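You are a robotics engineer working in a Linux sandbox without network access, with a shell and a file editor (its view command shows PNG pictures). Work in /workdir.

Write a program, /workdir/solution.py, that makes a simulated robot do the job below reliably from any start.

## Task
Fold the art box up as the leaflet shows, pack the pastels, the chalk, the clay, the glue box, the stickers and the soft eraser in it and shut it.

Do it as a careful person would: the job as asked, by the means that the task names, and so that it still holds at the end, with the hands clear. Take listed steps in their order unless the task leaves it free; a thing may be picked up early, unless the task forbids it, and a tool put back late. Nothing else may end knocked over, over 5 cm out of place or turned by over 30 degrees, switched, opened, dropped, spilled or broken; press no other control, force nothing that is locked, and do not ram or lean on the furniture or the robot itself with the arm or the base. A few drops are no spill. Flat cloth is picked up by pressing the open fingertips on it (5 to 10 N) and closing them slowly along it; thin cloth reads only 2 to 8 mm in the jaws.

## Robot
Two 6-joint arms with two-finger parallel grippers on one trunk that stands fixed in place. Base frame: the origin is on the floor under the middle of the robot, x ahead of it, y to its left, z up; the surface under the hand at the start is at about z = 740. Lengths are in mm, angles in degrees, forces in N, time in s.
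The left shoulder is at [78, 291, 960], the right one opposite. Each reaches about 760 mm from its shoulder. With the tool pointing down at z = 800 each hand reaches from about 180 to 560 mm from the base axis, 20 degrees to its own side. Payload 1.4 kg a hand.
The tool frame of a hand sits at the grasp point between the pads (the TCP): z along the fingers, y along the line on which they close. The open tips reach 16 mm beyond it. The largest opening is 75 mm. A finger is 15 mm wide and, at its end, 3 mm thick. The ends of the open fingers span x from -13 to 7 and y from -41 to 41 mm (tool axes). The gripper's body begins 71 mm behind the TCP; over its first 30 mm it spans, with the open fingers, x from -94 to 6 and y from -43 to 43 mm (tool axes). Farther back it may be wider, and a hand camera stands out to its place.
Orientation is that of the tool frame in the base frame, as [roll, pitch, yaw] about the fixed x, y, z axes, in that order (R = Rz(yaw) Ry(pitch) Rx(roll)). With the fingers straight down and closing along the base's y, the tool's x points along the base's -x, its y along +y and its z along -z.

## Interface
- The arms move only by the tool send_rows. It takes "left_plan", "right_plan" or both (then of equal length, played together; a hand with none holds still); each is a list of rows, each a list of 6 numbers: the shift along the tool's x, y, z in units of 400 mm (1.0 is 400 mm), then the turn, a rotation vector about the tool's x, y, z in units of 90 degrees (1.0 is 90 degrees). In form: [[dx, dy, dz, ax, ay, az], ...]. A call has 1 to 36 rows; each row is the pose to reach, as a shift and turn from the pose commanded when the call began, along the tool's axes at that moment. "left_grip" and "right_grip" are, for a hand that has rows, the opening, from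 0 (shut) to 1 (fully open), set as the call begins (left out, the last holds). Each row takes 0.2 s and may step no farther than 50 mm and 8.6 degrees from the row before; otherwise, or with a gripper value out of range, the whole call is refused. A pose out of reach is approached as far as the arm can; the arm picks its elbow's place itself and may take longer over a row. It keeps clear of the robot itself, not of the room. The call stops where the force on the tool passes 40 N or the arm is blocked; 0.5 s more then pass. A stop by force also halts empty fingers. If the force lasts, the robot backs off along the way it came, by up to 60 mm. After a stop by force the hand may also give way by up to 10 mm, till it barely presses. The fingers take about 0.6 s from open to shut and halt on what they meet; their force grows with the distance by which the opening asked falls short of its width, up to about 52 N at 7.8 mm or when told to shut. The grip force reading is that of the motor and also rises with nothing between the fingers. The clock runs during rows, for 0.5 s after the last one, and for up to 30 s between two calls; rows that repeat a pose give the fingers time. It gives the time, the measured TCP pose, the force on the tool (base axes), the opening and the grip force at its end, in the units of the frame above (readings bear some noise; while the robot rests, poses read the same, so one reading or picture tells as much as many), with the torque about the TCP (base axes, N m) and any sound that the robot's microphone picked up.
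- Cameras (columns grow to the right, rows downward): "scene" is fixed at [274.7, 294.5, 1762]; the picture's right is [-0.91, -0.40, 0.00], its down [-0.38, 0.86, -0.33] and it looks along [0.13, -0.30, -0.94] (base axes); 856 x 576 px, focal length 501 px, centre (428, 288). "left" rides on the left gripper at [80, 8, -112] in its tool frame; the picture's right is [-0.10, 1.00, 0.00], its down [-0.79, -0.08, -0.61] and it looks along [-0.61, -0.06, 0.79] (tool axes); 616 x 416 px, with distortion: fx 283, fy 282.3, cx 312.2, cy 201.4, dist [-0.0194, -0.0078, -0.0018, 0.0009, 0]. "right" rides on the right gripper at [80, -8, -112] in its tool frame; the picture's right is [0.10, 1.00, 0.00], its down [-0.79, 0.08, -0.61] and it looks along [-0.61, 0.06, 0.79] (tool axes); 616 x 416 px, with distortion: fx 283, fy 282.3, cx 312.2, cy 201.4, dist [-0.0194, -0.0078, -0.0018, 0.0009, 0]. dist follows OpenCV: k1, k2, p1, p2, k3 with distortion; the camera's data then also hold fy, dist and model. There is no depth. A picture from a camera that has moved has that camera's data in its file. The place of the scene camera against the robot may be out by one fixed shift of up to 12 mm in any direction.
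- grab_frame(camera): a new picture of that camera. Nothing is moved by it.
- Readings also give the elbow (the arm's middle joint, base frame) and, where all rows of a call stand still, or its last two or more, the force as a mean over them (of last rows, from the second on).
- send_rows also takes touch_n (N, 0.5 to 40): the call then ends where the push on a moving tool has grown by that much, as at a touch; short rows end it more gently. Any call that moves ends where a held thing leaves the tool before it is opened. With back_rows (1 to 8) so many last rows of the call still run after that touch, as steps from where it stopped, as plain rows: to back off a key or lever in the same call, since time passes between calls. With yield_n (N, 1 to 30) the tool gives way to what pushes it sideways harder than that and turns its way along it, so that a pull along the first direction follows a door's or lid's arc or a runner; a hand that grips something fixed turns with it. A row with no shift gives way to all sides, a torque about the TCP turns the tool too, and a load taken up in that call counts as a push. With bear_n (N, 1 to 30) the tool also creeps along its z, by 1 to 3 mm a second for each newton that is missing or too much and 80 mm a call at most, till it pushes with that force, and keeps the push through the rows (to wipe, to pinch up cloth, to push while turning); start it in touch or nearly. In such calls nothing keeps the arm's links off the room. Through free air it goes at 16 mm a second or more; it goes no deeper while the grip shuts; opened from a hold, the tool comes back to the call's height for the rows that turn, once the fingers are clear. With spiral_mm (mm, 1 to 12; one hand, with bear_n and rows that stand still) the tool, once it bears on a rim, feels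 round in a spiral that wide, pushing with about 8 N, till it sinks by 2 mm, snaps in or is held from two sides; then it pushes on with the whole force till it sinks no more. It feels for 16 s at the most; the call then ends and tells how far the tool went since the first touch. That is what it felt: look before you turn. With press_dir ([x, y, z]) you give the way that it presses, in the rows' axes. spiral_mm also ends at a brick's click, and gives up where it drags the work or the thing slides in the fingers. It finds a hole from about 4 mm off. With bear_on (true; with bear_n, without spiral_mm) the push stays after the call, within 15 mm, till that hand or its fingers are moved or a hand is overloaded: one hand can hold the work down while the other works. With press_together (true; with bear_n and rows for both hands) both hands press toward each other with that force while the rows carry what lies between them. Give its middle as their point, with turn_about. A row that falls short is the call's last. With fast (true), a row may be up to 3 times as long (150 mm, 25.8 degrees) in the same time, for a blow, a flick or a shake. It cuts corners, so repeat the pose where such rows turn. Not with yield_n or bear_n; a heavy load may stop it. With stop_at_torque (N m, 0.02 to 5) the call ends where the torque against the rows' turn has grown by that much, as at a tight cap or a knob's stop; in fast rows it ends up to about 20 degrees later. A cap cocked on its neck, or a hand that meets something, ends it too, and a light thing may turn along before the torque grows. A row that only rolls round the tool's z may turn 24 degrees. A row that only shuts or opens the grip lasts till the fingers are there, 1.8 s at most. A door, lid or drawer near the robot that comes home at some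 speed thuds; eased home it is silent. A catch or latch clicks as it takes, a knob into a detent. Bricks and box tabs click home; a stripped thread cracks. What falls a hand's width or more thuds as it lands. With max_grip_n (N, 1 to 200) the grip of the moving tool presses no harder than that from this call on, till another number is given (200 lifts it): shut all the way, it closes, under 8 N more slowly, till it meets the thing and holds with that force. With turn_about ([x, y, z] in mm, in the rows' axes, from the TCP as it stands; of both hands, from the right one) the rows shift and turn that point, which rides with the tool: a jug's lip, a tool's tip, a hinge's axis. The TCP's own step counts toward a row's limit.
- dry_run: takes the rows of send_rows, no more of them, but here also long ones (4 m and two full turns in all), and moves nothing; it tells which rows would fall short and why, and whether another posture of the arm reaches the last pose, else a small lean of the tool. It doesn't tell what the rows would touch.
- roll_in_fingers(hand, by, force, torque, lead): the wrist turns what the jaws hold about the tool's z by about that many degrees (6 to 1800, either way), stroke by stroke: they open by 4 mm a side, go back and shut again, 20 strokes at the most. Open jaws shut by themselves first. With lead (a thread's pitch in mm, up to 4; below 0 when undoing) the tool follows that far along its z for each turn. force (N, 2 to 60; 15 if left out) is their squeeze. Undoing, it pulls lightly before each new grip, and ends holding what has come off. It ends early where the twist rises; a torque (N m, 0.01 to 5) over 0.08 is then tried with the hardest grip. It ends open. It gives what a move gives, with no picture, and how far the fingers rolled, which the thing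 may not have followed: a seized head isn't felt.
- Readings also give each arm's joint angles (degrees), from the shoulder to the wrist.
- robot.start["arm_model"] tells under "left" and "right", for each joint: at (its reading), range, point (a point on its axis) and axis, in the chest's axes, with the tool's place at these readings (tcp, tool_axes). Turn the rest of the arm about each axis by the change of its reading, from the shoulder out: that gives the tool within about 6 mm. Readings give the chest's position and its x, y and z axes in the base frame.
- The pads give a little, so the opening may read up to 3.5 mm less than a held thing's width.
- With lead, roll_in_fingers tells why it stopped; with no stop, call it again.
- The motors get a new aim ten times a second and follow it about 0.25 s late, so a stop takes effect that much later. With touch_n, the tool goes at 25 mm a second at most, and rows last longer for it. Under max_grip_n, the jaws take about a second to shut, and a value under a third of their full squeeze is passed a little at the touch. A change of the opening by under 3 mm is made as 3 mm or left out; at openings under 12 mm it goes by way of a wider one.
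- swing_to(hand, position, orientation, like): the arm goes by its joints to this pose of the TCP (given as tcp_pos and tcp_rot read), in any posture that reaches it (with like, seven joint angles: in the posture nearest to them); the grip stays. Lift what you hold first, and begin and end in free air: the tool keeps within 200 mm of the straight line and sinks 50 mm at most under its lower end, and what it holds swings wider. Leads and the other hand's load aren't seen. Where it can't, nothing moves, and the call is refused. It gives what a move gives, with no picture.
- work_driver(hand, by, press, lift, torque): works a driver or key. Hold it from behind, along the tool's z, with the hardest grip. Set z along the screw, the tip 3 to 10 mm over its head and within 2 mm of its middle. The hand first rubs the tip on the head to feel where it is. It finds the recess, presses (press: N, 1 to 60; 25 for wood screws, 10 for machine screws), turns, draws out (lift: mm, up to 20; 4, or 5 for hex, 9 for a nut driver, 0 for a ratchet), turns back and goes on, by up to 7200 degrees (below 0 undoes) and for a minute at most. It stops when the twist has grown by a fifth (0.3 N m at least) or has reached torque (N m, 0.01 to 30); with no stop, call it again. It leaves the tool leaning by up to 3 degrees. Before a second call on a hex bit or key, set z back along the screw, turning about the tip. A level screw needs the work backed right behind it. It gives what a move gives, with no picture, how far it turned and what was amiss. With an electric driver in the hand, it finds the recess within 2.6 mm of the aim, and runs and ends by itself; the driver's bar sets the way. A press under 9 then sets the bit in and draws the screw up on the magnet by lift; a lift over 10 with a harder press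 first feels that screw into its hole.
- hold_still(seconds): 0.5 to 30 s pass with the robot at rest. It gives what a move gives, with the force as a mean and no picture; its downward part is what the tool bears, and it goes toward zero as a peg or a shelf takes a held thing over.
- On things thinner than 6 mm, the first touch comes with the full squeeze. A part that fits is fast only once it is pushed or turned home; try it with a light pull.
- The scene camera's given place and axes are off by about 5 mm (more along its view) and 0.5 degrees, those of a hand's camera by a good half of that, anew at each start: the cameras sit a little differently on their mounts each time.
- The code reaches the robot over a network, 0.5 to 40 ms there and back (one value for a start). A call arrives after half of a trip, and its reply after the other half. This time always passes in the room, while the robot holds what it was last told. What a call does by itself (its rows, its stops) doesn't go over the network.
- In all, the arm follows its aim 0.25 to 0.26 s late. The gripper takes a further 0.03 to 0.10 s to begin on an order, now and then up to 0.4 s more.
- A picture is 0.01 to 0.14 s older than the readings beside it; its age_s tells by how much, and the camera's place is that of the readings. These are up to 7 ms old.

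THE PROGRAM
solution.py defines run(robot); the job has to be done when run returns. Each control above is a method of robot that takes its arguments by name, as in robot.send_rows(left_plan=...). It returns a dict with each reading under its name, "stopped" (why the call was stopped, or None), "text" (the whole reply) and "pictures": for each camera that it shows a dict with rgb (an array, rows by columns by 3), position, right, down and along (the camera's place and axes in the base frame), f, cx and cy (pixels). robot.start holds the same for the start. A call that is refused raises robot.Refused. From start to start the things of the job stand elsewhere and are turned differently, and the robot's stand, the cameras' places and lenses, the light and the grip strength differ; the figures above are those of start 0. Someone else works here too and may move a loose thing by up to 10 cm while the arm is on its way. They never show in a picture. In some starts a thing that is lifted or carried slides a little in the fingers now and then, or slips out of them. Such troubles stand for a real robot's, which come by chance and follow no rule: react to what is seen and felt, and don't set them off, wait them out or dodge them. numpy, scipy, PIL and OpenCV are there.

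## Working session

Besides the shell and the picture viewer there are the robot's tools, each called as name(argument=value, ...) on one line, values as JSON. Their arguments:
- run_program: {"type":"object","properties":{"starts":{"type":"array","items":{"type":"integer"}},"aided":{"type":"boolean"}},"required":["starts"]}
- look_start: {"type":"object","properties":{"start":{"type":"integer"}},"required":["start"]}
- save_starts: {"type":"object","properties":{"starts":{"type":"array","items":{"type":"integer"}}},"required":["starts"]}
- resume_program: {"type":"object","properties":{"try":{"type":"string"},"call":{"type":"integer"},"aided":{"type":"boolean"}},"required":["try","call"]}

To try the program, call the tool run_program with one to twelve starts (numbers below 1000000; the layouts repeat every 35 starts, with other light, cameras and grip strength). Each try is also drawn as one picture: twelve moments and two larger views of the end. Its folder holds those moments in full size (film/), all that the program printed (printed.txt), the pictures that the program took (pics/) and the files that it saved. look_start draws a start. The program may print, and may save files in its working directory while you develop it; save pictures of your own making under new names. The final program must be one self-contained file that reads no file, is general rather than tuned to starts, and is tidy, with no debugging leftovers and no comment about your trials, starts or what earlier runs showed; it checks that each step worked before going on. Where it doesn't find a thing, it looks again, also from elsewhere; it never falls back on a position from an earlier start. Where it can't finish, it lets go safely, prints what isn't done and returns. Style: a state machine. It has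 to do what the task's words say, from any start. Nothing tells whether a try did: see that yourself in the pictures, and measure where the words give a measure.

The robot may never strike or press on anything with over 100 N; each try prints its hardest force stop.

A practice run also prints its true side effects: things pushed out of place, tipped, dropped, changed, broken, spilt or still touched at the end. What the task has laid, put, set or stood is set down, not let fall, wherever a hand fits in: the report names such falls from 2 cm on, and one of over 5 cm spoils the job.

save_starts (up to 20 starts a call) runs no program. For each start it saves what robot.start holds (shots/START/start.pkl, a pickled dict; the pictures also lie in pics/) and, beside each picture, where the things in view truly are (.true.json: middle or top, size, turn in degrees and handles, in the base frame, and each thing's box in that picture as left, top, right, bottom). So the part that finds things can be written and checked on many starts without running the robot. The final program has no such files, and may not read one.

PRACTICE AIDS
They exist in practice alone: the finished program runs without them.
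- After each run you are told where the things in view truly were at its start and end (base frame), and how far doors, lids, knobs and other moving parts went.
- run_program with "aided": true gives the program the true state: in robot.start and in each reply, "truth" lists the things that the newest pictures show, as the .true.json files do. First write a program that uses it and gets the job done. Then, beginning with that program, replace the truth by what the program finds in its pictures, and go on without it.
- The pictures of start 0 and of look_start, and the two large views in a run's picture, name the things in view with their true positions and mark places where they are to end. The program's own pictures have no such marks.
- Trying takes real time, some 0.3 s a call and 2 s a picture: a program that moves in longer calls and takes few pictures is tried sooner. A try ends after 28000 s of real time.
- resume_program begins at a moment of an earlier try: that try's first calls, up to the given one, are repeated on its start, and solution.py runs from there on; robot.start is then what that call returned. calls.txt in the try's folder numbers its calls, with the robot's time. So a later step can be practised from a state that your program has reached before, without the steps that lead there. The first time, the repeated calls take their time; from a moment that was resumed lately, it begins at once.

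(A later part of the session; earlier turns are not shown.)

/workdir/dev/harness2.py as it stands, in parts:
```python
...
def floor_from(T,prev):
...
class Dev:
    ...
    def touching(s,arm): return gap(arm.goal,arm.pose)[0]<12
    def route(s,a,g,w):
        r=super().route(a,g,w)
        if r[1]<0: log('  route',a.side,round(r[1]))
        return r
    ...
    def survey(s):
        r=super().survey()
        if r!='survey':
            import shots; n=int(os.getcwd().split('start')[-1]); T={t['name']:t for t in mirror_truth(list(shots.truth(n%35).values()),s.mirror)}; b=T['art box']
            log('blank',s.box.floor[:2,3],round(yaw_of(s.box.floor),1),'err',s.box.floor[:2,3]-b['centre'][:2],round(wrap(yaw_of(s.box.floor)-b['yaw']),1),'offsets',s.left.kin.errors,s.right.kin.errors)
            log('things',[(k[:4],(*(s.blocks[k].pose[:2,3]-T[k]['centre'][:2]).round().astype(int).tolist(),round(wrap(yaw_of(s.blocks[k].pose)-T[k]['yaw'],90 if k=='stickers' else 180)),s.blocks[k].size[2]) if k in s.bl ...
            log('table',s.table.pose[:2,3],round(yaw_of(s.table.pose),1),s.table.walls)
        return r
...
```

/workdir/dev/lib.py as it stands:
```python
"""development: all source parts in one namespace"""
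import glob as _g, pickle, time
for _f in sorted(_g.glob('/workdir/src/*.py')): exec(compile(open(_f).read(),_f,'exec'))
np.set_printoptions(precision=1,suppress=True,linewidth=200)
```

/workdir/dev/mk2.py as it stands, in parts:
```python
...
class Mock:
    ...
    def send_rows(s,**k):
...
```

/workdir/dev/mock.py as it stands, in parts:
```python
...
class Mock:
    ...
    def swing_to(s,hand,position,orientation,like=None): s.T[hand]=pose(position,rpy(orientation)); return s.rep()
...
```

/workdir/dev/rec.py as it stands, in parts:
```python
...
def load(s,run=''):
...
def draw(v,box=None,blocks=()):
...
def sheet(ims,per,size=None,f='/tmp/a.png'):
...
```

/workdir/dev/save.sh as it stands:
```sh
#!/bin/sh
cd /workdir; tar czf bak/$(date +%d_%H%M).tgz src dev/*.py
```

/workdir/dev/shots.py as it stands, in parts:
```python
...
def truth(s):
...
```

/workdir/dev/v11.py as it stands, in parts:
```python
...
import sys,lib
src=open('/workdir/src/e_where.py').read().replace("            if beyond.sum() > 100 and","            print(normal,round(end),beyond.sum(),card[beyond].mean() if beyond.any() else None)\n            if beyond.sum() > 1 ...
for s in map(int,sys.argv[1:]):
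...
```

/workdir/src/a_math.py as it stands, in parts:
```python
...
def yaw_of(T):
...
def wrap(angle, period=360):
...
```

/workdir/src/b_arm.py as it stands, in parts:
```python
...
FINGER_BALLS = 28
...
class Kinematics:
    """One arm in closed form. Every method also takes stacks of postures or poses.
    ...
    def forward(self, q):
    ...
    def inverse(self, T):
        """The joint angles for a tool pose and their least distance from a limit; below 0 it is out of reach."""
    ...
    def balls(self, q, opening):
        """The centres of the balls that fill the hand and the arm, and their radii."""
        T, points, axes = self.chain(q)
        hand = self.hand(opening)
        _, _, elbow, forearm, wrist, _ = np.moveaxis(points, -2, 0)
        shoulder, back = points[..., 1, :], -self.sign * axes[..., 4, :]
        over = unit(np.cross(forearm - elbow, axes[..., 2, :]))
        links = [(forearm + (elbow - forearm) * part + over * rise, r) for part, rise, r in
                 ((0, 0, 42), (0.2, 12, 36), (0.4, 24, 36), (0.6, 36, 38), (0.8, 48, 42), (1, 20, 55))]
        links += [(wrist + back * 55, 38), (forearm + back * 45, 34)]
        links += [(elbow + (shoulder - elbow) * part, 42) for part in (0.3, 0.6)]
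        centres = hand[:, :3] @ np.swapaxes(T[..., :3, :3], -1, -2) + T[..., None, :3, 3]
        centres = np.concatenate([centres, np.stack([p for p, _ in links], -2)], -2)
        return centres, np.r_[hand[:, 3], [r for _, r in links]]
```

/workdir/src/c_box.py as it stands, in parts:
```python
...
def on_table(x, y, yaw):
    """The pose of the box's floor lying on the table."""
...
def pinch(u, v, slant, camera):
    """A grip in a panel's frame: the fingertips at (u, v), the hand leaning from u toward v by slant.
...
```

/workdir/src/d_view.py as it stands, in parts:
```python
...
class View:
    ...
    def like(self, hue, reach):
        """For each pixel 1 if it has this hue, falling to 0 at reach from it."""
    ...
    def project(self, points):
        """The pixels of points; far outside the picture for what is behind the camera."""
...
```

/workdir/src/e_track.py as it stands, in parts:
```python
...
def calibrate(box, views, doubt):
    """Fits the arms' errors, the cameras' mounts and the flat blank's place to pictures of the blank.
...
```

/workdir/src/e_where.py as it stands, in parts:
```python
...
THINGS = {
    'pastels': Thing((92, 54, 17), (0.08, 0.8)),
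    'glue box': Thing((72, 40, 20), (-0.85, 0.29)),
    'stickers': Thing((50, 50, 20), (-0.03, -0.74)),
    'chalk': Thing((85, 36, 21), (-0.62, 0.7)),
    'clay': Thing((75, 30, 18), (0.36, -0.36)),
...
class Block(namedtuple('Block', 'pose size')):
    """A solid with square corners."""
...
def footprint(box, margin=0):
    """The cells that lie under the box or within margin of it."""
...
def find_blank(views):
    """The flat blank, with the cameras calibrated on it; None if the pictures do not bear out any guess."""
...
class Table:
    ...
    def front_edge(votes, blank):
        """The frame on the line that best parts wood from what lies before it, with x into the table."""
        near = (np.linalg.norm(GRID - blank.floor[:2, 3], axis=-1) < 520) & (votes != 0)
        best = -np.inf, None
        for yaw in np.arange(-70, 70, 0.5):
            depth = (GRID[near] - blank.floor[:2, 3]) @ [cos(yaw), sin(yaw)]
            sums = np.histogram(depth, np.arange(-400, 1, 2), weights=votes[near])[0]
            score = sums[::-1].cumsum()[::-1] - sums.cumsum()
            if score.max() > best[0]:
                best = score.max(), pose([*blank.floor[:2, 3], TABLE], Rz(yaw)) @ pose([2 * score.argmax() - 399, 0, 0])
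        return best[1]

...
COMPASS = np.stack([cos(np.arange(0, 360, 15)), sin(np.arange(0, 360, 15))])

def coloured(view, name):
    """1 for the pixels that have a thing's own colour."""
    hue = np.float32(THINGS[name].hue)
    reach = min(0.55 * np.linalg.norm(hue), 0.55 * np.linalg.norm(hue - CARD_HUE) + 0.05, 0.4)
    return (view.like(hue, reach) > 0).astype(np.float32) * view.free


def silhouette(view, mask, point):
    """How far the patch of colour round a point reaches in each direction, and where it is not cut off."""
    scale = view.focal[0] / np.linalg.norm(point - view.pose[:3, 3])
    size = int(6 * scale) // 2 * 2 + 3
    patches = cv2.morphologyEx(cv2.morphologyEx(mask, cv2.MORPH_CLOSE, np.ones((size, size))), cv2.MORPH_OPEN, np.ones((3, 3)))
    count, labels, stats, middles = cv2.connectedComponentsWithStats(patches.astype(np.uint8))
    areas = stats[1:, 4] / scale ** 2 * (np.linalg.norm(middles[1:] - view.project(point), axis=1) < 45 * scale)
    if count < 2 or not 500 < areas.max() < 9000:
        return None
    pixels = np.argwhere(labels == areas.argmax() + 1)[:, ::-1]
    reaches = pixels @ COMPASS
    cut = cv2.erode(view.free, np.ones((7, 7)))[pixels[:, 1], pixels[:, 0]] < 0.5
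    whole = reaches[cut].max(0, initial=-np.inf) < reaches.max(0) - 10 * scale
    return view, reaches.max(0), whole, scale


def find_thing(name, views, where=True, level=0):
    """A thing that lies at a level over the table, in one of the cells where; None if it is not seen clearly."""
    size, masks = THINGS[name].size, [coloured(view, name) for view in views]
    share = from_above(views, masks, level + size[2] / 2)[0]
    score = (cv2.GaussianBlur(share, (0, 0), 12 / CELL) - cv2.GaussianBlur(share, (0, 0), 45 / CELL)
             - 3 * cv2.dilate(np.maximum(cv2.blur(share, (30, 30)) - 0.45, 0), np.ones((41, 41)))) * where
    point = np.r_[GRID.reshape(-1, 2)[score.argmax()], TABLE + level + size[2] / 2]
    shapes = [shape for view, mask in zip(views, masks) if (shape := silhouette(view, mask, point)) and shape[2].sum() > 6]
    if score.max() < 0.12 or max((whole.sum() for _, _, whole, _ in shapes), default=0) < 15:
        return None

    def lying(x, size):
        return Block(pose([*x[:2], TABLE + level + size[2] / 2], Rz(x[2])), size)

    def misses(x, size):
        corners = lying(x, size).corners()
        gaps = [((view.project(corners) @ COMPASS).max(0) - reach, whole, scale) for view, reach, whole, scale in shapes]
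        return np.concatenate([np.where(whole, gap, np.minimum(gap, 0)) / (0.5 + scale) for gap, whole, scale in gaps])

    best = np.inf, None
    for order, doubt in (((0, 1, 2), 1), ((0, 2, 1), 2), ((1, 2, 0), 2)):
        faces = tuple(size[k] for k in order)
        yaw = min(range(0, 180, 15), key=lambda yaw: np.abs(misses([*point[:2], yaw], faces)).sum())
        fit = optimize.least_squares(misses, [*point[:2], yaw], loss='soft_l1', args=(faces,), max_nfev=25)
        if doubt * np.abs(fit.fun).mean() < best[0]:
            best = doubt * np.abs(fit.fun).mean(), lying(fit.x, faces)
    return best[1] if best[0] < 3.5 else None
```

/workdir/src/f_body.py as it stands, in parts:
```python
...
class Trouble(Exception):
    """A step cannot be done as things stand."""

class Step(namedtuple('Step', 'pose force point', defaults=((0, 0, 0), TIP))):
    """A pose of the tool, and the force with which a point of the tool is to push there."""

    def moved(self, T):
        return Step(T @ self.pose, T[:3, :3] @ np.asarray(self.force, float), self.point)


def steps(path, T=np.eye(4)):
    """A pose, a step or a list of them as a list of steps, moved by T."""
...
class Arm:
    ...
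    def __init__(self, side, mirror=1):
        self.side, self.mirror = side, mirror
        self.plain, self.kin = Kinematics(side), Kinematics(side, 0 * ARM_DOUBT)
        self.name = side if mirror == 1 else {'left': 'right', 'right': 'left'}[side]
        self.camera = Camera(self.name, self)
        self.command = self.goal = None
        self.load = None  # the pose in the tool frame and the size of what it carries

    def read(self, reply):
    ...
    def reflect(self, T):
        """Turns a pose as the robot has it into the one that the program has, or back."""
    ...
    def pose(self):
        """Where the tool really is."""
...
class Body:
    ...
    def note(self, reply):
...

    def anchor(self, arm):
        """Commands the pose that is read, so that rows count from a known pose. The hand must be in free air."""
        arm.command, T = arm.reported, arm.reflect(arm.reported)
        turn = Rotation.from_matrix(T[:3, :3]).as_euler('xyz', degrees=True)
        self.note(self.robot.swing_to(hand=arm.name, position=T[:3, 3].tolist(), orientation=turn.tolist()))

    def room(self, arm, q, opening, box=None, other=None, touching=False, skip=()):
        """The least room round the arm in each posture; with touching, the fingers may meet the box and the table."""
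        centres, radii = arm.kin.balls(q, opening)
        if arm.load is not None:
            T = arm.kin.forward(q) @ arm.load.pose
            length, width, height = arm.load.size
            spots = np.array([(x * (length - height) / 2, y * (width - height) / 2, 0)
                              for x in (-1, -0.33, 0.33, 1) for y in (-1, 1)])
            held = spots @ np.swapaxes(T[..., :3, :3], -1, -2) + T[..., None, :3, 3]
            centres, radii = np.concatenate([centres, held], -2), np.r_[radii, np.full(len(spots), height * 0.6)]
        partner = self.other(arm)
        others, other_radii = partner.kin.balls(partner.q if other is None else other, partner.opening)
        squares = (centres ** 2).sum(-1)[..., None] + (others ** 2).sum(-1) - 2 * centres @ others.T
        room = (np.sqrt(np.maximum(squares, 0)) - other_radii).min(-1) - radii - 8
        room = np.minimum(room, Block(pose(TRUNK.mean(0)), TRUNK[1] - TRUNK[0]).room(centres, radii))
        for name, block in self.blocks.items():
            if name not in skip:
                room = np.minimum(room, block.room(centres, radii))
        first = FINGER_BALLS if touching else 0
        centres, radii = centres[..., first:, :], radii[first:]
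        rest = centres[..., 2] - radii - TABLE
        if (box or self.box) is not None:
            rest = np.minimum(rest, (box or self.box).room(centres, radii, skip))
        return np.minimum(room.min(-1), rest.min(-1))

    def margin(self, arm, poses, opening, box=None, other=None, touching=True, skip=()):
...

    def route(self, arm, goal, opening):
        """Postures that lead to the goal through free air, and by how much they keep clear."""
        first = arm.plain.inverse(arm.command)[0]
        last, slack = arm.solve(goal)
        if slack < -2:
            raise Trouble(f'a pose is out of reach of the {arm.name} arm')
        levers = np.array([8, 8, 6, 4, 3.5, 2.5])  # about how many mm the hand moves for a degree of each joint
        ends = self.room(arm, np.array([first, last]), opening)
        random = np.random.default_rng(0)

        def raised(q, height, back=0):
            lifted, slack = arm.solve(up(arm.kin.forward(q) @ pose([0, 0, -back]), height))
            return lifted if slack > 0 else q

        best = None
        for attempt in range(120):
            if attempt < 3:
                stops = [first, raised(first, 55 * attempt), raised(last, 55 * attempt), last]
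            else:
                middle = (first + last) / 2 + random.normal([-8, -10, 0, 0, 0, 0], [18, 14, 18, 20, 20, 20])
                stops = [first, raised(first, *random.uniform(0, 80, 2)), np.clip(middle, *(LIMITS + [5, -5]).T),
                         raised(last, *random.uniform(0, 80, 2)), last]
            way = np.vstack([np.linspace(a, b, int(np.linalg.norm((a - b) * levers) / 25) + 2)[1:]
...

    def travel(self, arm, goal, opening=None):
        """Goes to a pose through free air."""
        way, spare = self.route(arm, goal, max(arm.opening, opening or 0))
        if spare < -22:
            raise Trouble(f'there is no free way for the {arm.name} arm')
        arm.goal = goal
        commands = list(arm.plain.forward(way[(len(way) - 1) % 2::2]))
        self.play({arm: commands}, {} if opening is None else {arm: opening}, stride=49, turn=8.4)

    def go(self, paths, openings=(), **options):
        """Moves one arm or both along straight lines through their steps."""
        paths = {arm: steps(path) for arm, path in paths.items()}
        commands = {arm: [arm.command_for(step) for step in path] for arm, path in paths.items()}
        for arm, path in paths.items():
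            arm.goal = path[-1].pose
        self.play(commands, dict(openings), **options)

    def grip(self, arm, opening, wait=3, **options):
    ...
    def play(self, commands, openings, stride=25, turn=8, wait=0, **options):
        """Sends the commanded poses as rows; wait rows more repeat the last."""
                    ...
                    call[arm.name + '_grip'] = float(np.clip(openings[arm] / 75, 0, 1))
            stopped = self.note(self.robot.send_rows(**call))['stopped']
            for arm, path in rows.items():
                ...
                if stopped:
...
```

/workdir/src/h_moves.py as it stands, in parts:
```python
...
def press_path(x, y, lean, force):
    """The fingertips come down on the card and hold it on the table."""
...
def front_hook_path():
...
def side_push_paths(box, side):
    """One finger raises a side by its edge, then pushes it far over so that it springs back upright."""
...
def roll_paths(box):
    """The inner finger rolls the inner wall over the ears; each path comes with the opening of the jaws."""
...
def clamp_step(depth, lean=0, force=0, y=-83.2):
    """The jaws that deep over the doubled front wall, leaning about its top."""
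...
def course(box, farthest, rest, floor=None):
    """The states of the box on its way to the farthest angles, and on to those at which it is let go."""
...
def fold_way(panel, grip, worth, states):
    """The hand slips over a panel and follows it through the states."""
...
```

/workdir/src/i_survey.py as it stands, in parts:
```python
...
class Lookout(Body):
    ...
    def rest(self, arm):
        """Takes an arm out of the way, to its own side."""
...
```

```bash
cd /workdir; python3 - <<'E'
p='src/b_arm.py'; s=open(p).read()
s=s.replace('''        """The centres of the balls that fill the hand and the arm, and their radii."""''','''        """The centres of the balls that fill the hand and the arm, and their radii; the last four do not reach out."""''')
s=s.replace('''        links += [(elbow + (shoulder - elbow) * part, 42) for part in (0.3, 0.6)]
''','''        links += [(elbow + (shoulder - elbow) * part, 46) for part in (0.3, 0.55, 0.8)] + [(points[..., 0, :], 62)]
''')
open(p,'w').write(s)
p='src/f_body.py'; s=open(p).read()
s=s.replace('''        centres, radii = arm.kin.balls(q, opening)
        if arm.load''','''        centres, radii = arm.kin.balls(q, opening)
        hand = slice(FINGER_BALLS, len(radii) - 12)
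        own = np.linalg.norm(centres[..., hand, None, :] - centres[..., None, -3:, :], axis=-1) - radii[hand, None] - radii[-3:]
        centres, radii = centres[..., :-1, :], radii[:-1]
        if arm.load''')
s=s.replace("        return np.minimum(room.min(-1), rest.min(-1))\n","        return np.min([room.min(-1), rest.min(-1), own.min((-1, -2))], 0)\n")
a=s.index('    def anchor('); b=s.index('    def room(self, arm')
s=s[:a]+'''    def anchor(self, arm):
        """Commands a pose outright, so that rows count from a known one. The hand must be in free air."""
        T = arm.reflect(arm.command)
        turn = Rotation.from_matrix(T[:3, :3]).as_euler('xyz', degrees=True)
        self.note(self.robot.swing_to(hand=arm.name, position=T[:3, 3].tolist(), orientation=turn.tolist()))
        arm.adrift = False

'''+s[b:]
s=s.replace("        self.command = self.goal = None\n","        self.command = self.goal = None\n        self.adrift = True  # whether the commanded pose is known only roughly\n")
s=s.replace('''    def route(self, arm, goal, opening):
        """Postures that lead to the goal through free air, and by how much they keep clear."""''','''    def route(self, arm, goal, opening, skip=0):
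        """Postures that lead to the goal through free air, and by how much they keep clear; skip rules out the likeliest."""''')
s=s.replace("random = np.random.default_rng(0)\n\n        def raised","random = np.random.default_rng(skip)\n\n        def raised").replace("for attempt in range(120):","for attempt in range(skip, 120):")
a=s.index('    def travel('); b=s.index('    def go(')
s=s[:a]+'''    def travel(self, arm, goal, opening=None):
        """Goes to a pose through free air."""
        for skip in (0, 2, 3):
            way, spare = self.route(arm, goal, max(arm.opening, opening or 0), skip)
            if spare < -22:
                raise Trouble(f'there is no free way for the {arm.name} arm')
            arm.goal, commands = goal, list(arm.plain.forward(way[(len(way) - 1) % 2::2]))
            try:
                self.play({arm: commands}, {} if opening is None else {arm: opening}, stride=49, turn=8.4)
            except FellShort:
                continue
            if arm.adrift or (gap(arm.command, arm.reported) > [20, 8]).any():
                self.anchor(arm)
            return
        raise Trouble(f'the {arm.name} arm does not get where it should')

'''+s[b:]
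a=s.index("            stopped = self.note(")
s=s[:a]+'''            reply = self.note(self.robot.send_rows(**call))
            failed = reply['stopped'] or 'out of reach' in reply['text']
            for arm, path in rows.items():
                arm.command, arm.adrift = (arm.reported, True) if failed else (path[:begin + 37][-1], arm.adrift)
            if failed:
                raise Trouble(f"an arm was {reply['stopped']}") if reply['stopped'] else FellShort('a move fell short')
'''
s=s.replace('''class Step(''','''class FellShort(Trouble):
    """The robot could not follow a row."""


class Step(''',1)
open(p,'w').write(s)
p='dev/harness2.py'; s=open(p).read()
s=s.replace("def route(s,a,g,w):\n        r=super().route(a,g,w)","def route(s,a,*k):\n        r=super().route(a,*k)")
open(p,'w').write(s)
E
sed -i 's/; the last four do not reach out\."""/; the last one is the shoulder."""/' src/b_arm.py
cd dev; cat > v12.py <<'E'
from rec import *
import sys
s=int(sys.argv[1]); name=sys.argv[2]
A,c=load(s); box=find_blank(A[:14]); box,_=calibrate(box,A,2); T=shots.truth(s%35)[name]; p=np.array(T['centre'])*[1,A[0].raw['mirror'],1]; print(find_thing(name,A,~footprint(box)))
ims=[]
for v in A:
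    u=v.project(p); m=coloured(v,name); sh=silhouette(v,m,p)
    if not(0<u[0]<m.shape[1] and 0<u[1]<m.shape[0]): continue
    im=draw(v,None,[Block(pose(p,Rz(T['yaw']*A[0].raw['mirror'])),T['size'])]); k=70*v.focal[0]/np.linalg.norm(p-v.pose[:3,3])/75; M=np.array([[k,0,u[0]-75*k],[0,k,u[1]-75*k]])
    a,b=(cv2.warpAffine(x,M,(150,150),flags=cv2.WARP_INVERSE_MAP|1) for x in (im,np.dstack([(m*255).astype(np.uint8)]*3))); cv2.putText(b,str(sh and sh[2].sum()),(2,20),0,.6,(0,0,255),2); ims.append(np.vstack([a,b]))
sheet(ims,10)
E
python3 v12.py 2 clay
```

```text
None
```

View /tmp/a.png

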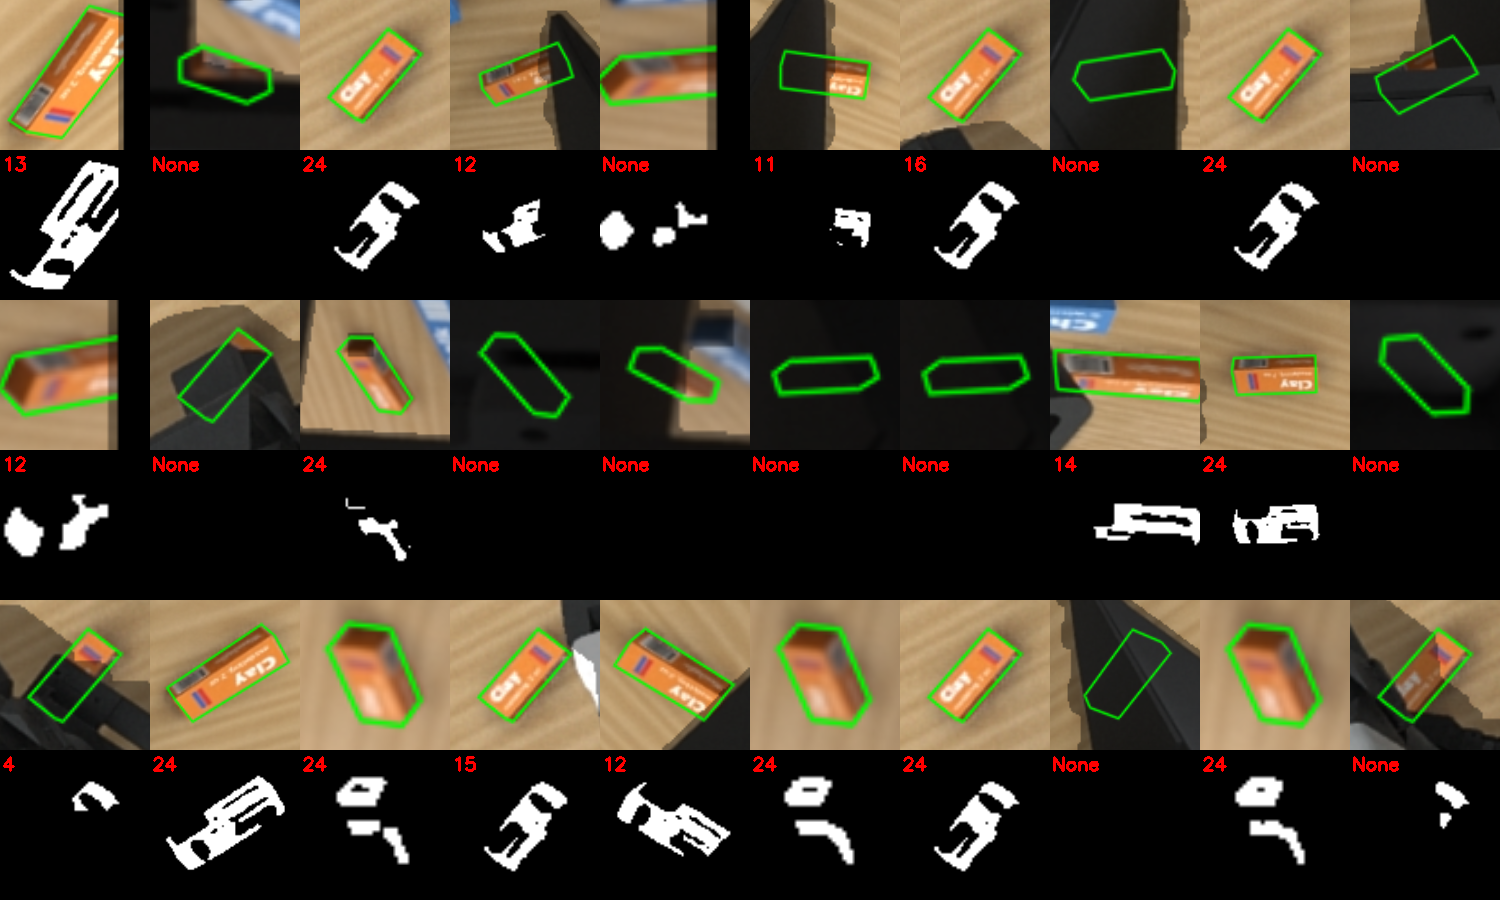

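```bash
cd /workdir; python3 - <<'E'
p='src/e_where.py'; s=open(p).read()
a=s.index('def coloured('); b=s.index('def find_thing(')
s=s[:a]+'''def coloured(view, name):
    """1 for the pixels that have a thing's own colour, full or washed out."""
    hue = np.float32(THINGS[name].hue)
    reach = min(0.55 * np.linalg.norm(hue), 0.55 * np.linalg.norm(hue - CARD_HUE) + 0.05, 0.4)
    return (view.like(hue, reach) + view.like(0.65 * hue, 0.45 * reach) > 0).astype(np.float32) * view.free


def silhouette(view, mask, point, length):
    """How far the patches of colour round a point reach in each direction, and where they are not cut off."""
    scale = view.focal[0] / np.linalg.norm(point - view.pose[:3, 3])
    size = int(6 * scale) // 2 * 2 + 3
    patches = cv2.morphologyEx(cv2.morphologyEx(mask, cv2.MORPH_CLOSE, np.ones((size, size))), cv2.MORPH_OPEN, np.ones((3, 3)))
    _, labels, stats, middles = cv2.connectedComponentsWithStats(patches.astype(np.uint8))
    areas = stats[:, 4] / scale ** 2
    near = (np.linalg.norm(middles - view.project(point), axis=1) < (length / 2 + 10) * scale) & (areas > 60) & (areas < 9000)
    if areas[near].sum() < 500:
        return None
    pixels = np.argwhere(near[labels])[:, ::-1]
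    reaches = pixels @ COMPASS
    cut = cv2.erode(view.free, np.ones((7, 7)))[pixels[:, 1], pixels[:, 0]] < 0.5
    whole = reaches[cut].max(0, initial=-np.inf) < reaches.max(0) - 10 * scale
    return view, reaches.max(0), whole, scale


'''+s[b:]
s=s.replace("    shapes = [shape for view, mask in zip(views, masks) if (shape := silhouette(view, mask, point)) and shape[2].sum() > 6]\n","    shapes = [silhouette(view, mask, point, size[0]) for view, mask in zip(views, masks)]\n    shapes = [shape for shape in shapes if shape and shape[2].sum() > 6]\n")
s=s.replace("np.where(whole, gap, np.minimum(gap, 0)) / (0.5 + scale) for gap, whole, scale in gaps]","gap[whole] / (0.5 + scale) for gap, whole, scale in gaps]")
s=s.replace('''        if doubt * np.abs(fit.fun).mean() < best[0]:
            best = doubt * np.abs(fit.fun).mean(), lying(fit.x, faces)
    return best[1] if best[0] < 3.5 else None''','''        miss = doubt * np.minimum(np.abs(fit.fun), 6).mean()
        if miss < best[0]:
            best = miss, lying(fit.x, faces)
    return best[1] if best[0] < 3.2 else None''').replace("loss='soft_l1'","loss='cauchy', f_scale=2")
open(p,'w').write(s)
E
cd dev; sed -i 's/silhouette(v,m,p)/silhouette(v,m,p,T["size"][0])/' v12.py; cat > v13.py <<'E'
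from rec import *
from harness2 import floor_from
import sys,os
src=open('/workdir/src/e_where.py').read().replace("return best[1] if best[0] < 3.2 else None","return best"); exec(src)
for s in map(int,sys.argv[1:]):
    A,c=load(s); T={}
    for v in A: T.update({t['name']:t for t in v.raw['truth']})
    f=f'/tmp/cal_{s}_{len(A)}.pkl'
    if not os.path.exists(f): box=find_blank(A[:14]); box,good=calibrate(box,A,2); pickle.dump((box,[v.pose for v in A]),open(f,'wb'))
    box,P=pickle.load(open(f,'rb')); D=floor_from(T,None)@inv(box.floor)
    for v,p in zip(A,P): v.pose=p
    B={n:find_thing(n,A,~footprint(box)) for n in THINGS}; print(s,*[(n[:4],b and (*((D@b[1].pose)[:2,3]-T[n]['centre'][:2]).round().astype(int).tolist(),round(wrap(yaw_of(b[1].pose)-T[n]['yaw'],90 if n=='stickers' else 180)),b[1].size[2],round(float(b[0]),1))) for n,b in B.items() if n in T])
E
python3 v13.py 1 14 25 & (python3 v13.py 0 8 2 > /tmp/o2); wait; cat /tmp/o2
```

```text
1 ('past', (1, 1, 0, 17, 1.0)) ('glue', (0, 1, 0, 20, 1.4)) ('stic', (0, 0, 0, 20, 0.7)) ('chal', (1, 1, 1, 21, 1.5)) ('clay', (1, 0, 0, 18, 1.4)) ('soft', (-1, 0, -1, 16, 1.0))
14 ('past', (1, 0, 1, 17, 1.2)) ('glue', (0, 0, -1, 20, 1.8)) ('stic', (0, 0, 1, 20, 1.2)) ('chal', (0, 1, 1, 21, 1.8)) ('clay', (-1, 0, 2, 18, 1.5)) ('soft', (0, 0, -1, 16, 1.1))
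25 ('past', (0, 1, -1, 17, 0.9)) ('glue', (0, -1, 0, 20, 1.4)) ('stic', (0, 0, 0, 20, 0.9)) ('chal', (0, 0, -2, 21, 1.3)) ('clay', (1, 1, 2, 18, 1.5)) ('soft', (0, 0, -1, 16, 0.8))
0 ('past', (2, 1, 0, 17, 1.0)) ('glue', (2, -2, 2, 20, 1.8)) ('stic', (1, 0, 0, 20, 0.9)) ('chal', (1, 1, 0, 21, 1.2)) ('clay', (1, 0, 2, 18, 2.6)) ('soft', (0, 1, 2, 16, 1.0))
8 ('past', (0, 2, 1, 17, 1.7)) ('glue', (-2, -1, 9, 20, 1.5)) ('stic', (3, 1, -23, 20, 2.2)) ('chal', (0, 1, 0, 21, 1.5)) ('clay', (0, 2, -2, 18, 1.9)) ('soft', (0, 0, 3, 16, 1.0))
2 ('past', (1, 0, -1, 17, 1.1)) ('glue', (0, 1, 0, 20, 1.5)) ('stic', (0, 0, 0, 20, 1.1)) ('chal', (2, 0, 1, 21, 1.5)) ('clay', (1, -1, -6, 18, 2.6)) ('soft', (0, 0, 0, 16, 0.9))
```

```bash
cd /workdir/dev; ./save.sh; cat > p1.py <<'E'
from lib import *
R,L=Kinematics('right',0*ARM_DOUBT),Kinematics('left',0*ARM_DOUBT)
B=Box(np.eye(4)); X=range(340,521,20); Y=range(-220,101,20); YAW=range(-50,41,10)
P=np.array([on_table(x,y,w) for w in YAW for x in X for y in Y])
def sl(k,path): return k.inverse(P[:,None]@np.array([s.pose for s in steps(path)]))[1].min(1)
S={}
S['f']=sl(R,sum(side_push_paths(B.but(far=20),'far'),[])); S['n']=sl(R,sum(side_push_paths(B.but(near=62),'near'),[]))
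T=B.but(near=89,far=89)
for side,c in (('far','e'),('near','E')):
    ear=side+'_front_ear'; upw=1 if T[ear][2,1]>0 else -1; G=[pinch(43,7*upw,s*upw,cam) for s in (78,90,105) for cam in (1,-1)]
    def can(a,b): return np.max([sl(R,fold_way(ear,g,0,course(T.but(**{ear:a}),{ear:b},{ear:b/2+6})).path) for g in G],0)
    S[c]=np.max([can(-28,152),np.minimum(can(-28,70),can(45,152))],0)
S['h']=sl(R,front_hook_path()); S['r']=sl(R,sum([p for p,w in roll_paths(T.but(front=44))],[])+[clamp_step(29,-13),clamp_step(36)]); S['p']=sl(L,press_path(0,78,(0.2,-0.7),20))
S['c']=sl(R,[up(B.but(near=a)['near']@pinch(24,15,28,1),h) for a,h in ((90,30),(120,0),(64,0))])
K=list(S); A=np.array([S[k] for k in K]).reshape(len(K),len(YAW),len(X),len(Y))
for i in range(len(X))[::-1]:
    print(X[i],' '.join(''.join((str(min(9,int(A[:,w,i,j].min()/2))) if A[:,w,i,j].min()>1 else K[A[:,w,i,j].argmin()]) for j in range(len(Y))[::-1]) for w in range(len(YAW))))
print('    '+' '.join(f'{w:<17}' for w in YAW))
E
python3 p1.py
```

```text
520 rpppppppppppppppp rrrrppppppppppppp fffffffffffffpppp fffffffffffffffff fffffffffffffffff fffffffffffffffff fffffffffffffffff fffffffffffffffff fffffffffffffrrrr fffffffffrrrrrrrr
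500 eeEpppppppppppppp rrrrrpppppppppppp ffffffffffffppppp fffffffffffffffff fffffffffffffffff fffffffffffffffff fffffffffffffffff fffffffffffffffff fffffffffffffrrrr fffffffffrrrrrrrr
480 eeeEEpppppppppppp EEeeeeepppppppppp ffffffffffffppppp fffffffffffffffff fffffffffffffffff fffffffffffffffff fffffffffffffffff fffffffffffffffff fffffffffffffrrrr ffffffffffrrrrrrr
460 peeeEEEpppppppppp EEEEEE011pppppppp ffffff0122231pppp fffffffffffffffff fffffffffffffffff fffffffffffffffff fffffffffffffffff fffffffffffffffff fffffffffffffrrrr ffffffffffrrrrrrr
440 ppeeeEEEEpppppppp EEEEEEe1331pppppp rree01345677530pp fffffffffff000fEE fffffffffffffffff fffffffffffffffff fffffffffffffffff fffffffffffffffff fffffffffffffrrrr ffffffffffrrrrrrr
420 pppeeEEEEEppppppp EEEEEEE024541pppp eeee123356788741p fffff0234455552EE ffffffffffffEEfff fffffffffffffffff ffffffffffffffffr fffffffffffffffff fffffffffffffrrrr ffffffffffrrrrrrr
400 pppeeeEEEEEpppppp EEEEEEEE1343330pp EEe02346666566752 fff2356789998641E ffffffff1232EE210 fffffffffffffffff fffffffffffffffff fffffffffffffrrrr fffffffffffffrrrr ffffffffffrrrrrrr
380 pppeeeeEEEEEhpppp eEEEEEEE02211011p EEEE1245544334453 e013456777777531c ffff023567531E0cc fffffffffEE210ccc fffffffffffffffff fffffffffffffffrr fffffffffffrrrrcc fffffffffffrrrccc
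360 ppppeeeeEEEEhhhpp eeeEEEEEE10hhhhh0 EEEEE134321112342 e12455665555542cc ff135689986420ccc ffffff1221E1ccccc ffffffffff10cccce ffffffffffffffeec ffffffffffffrrrcc ffffffffffrrccccc
340 pphhheeeeEEEhhhhh eeeeEEEEEEhhhhhhh EEEEEE2210hhhh121 012456543333331cc 0356788777531cccc ffff2456531cccccc fffffffE01cccccce ffffffffff0cceeec ffffffffffffecccc fffffffffrrrccccc
    -50               -40               -30               -20               -10               0                 10                20                30                40               
```

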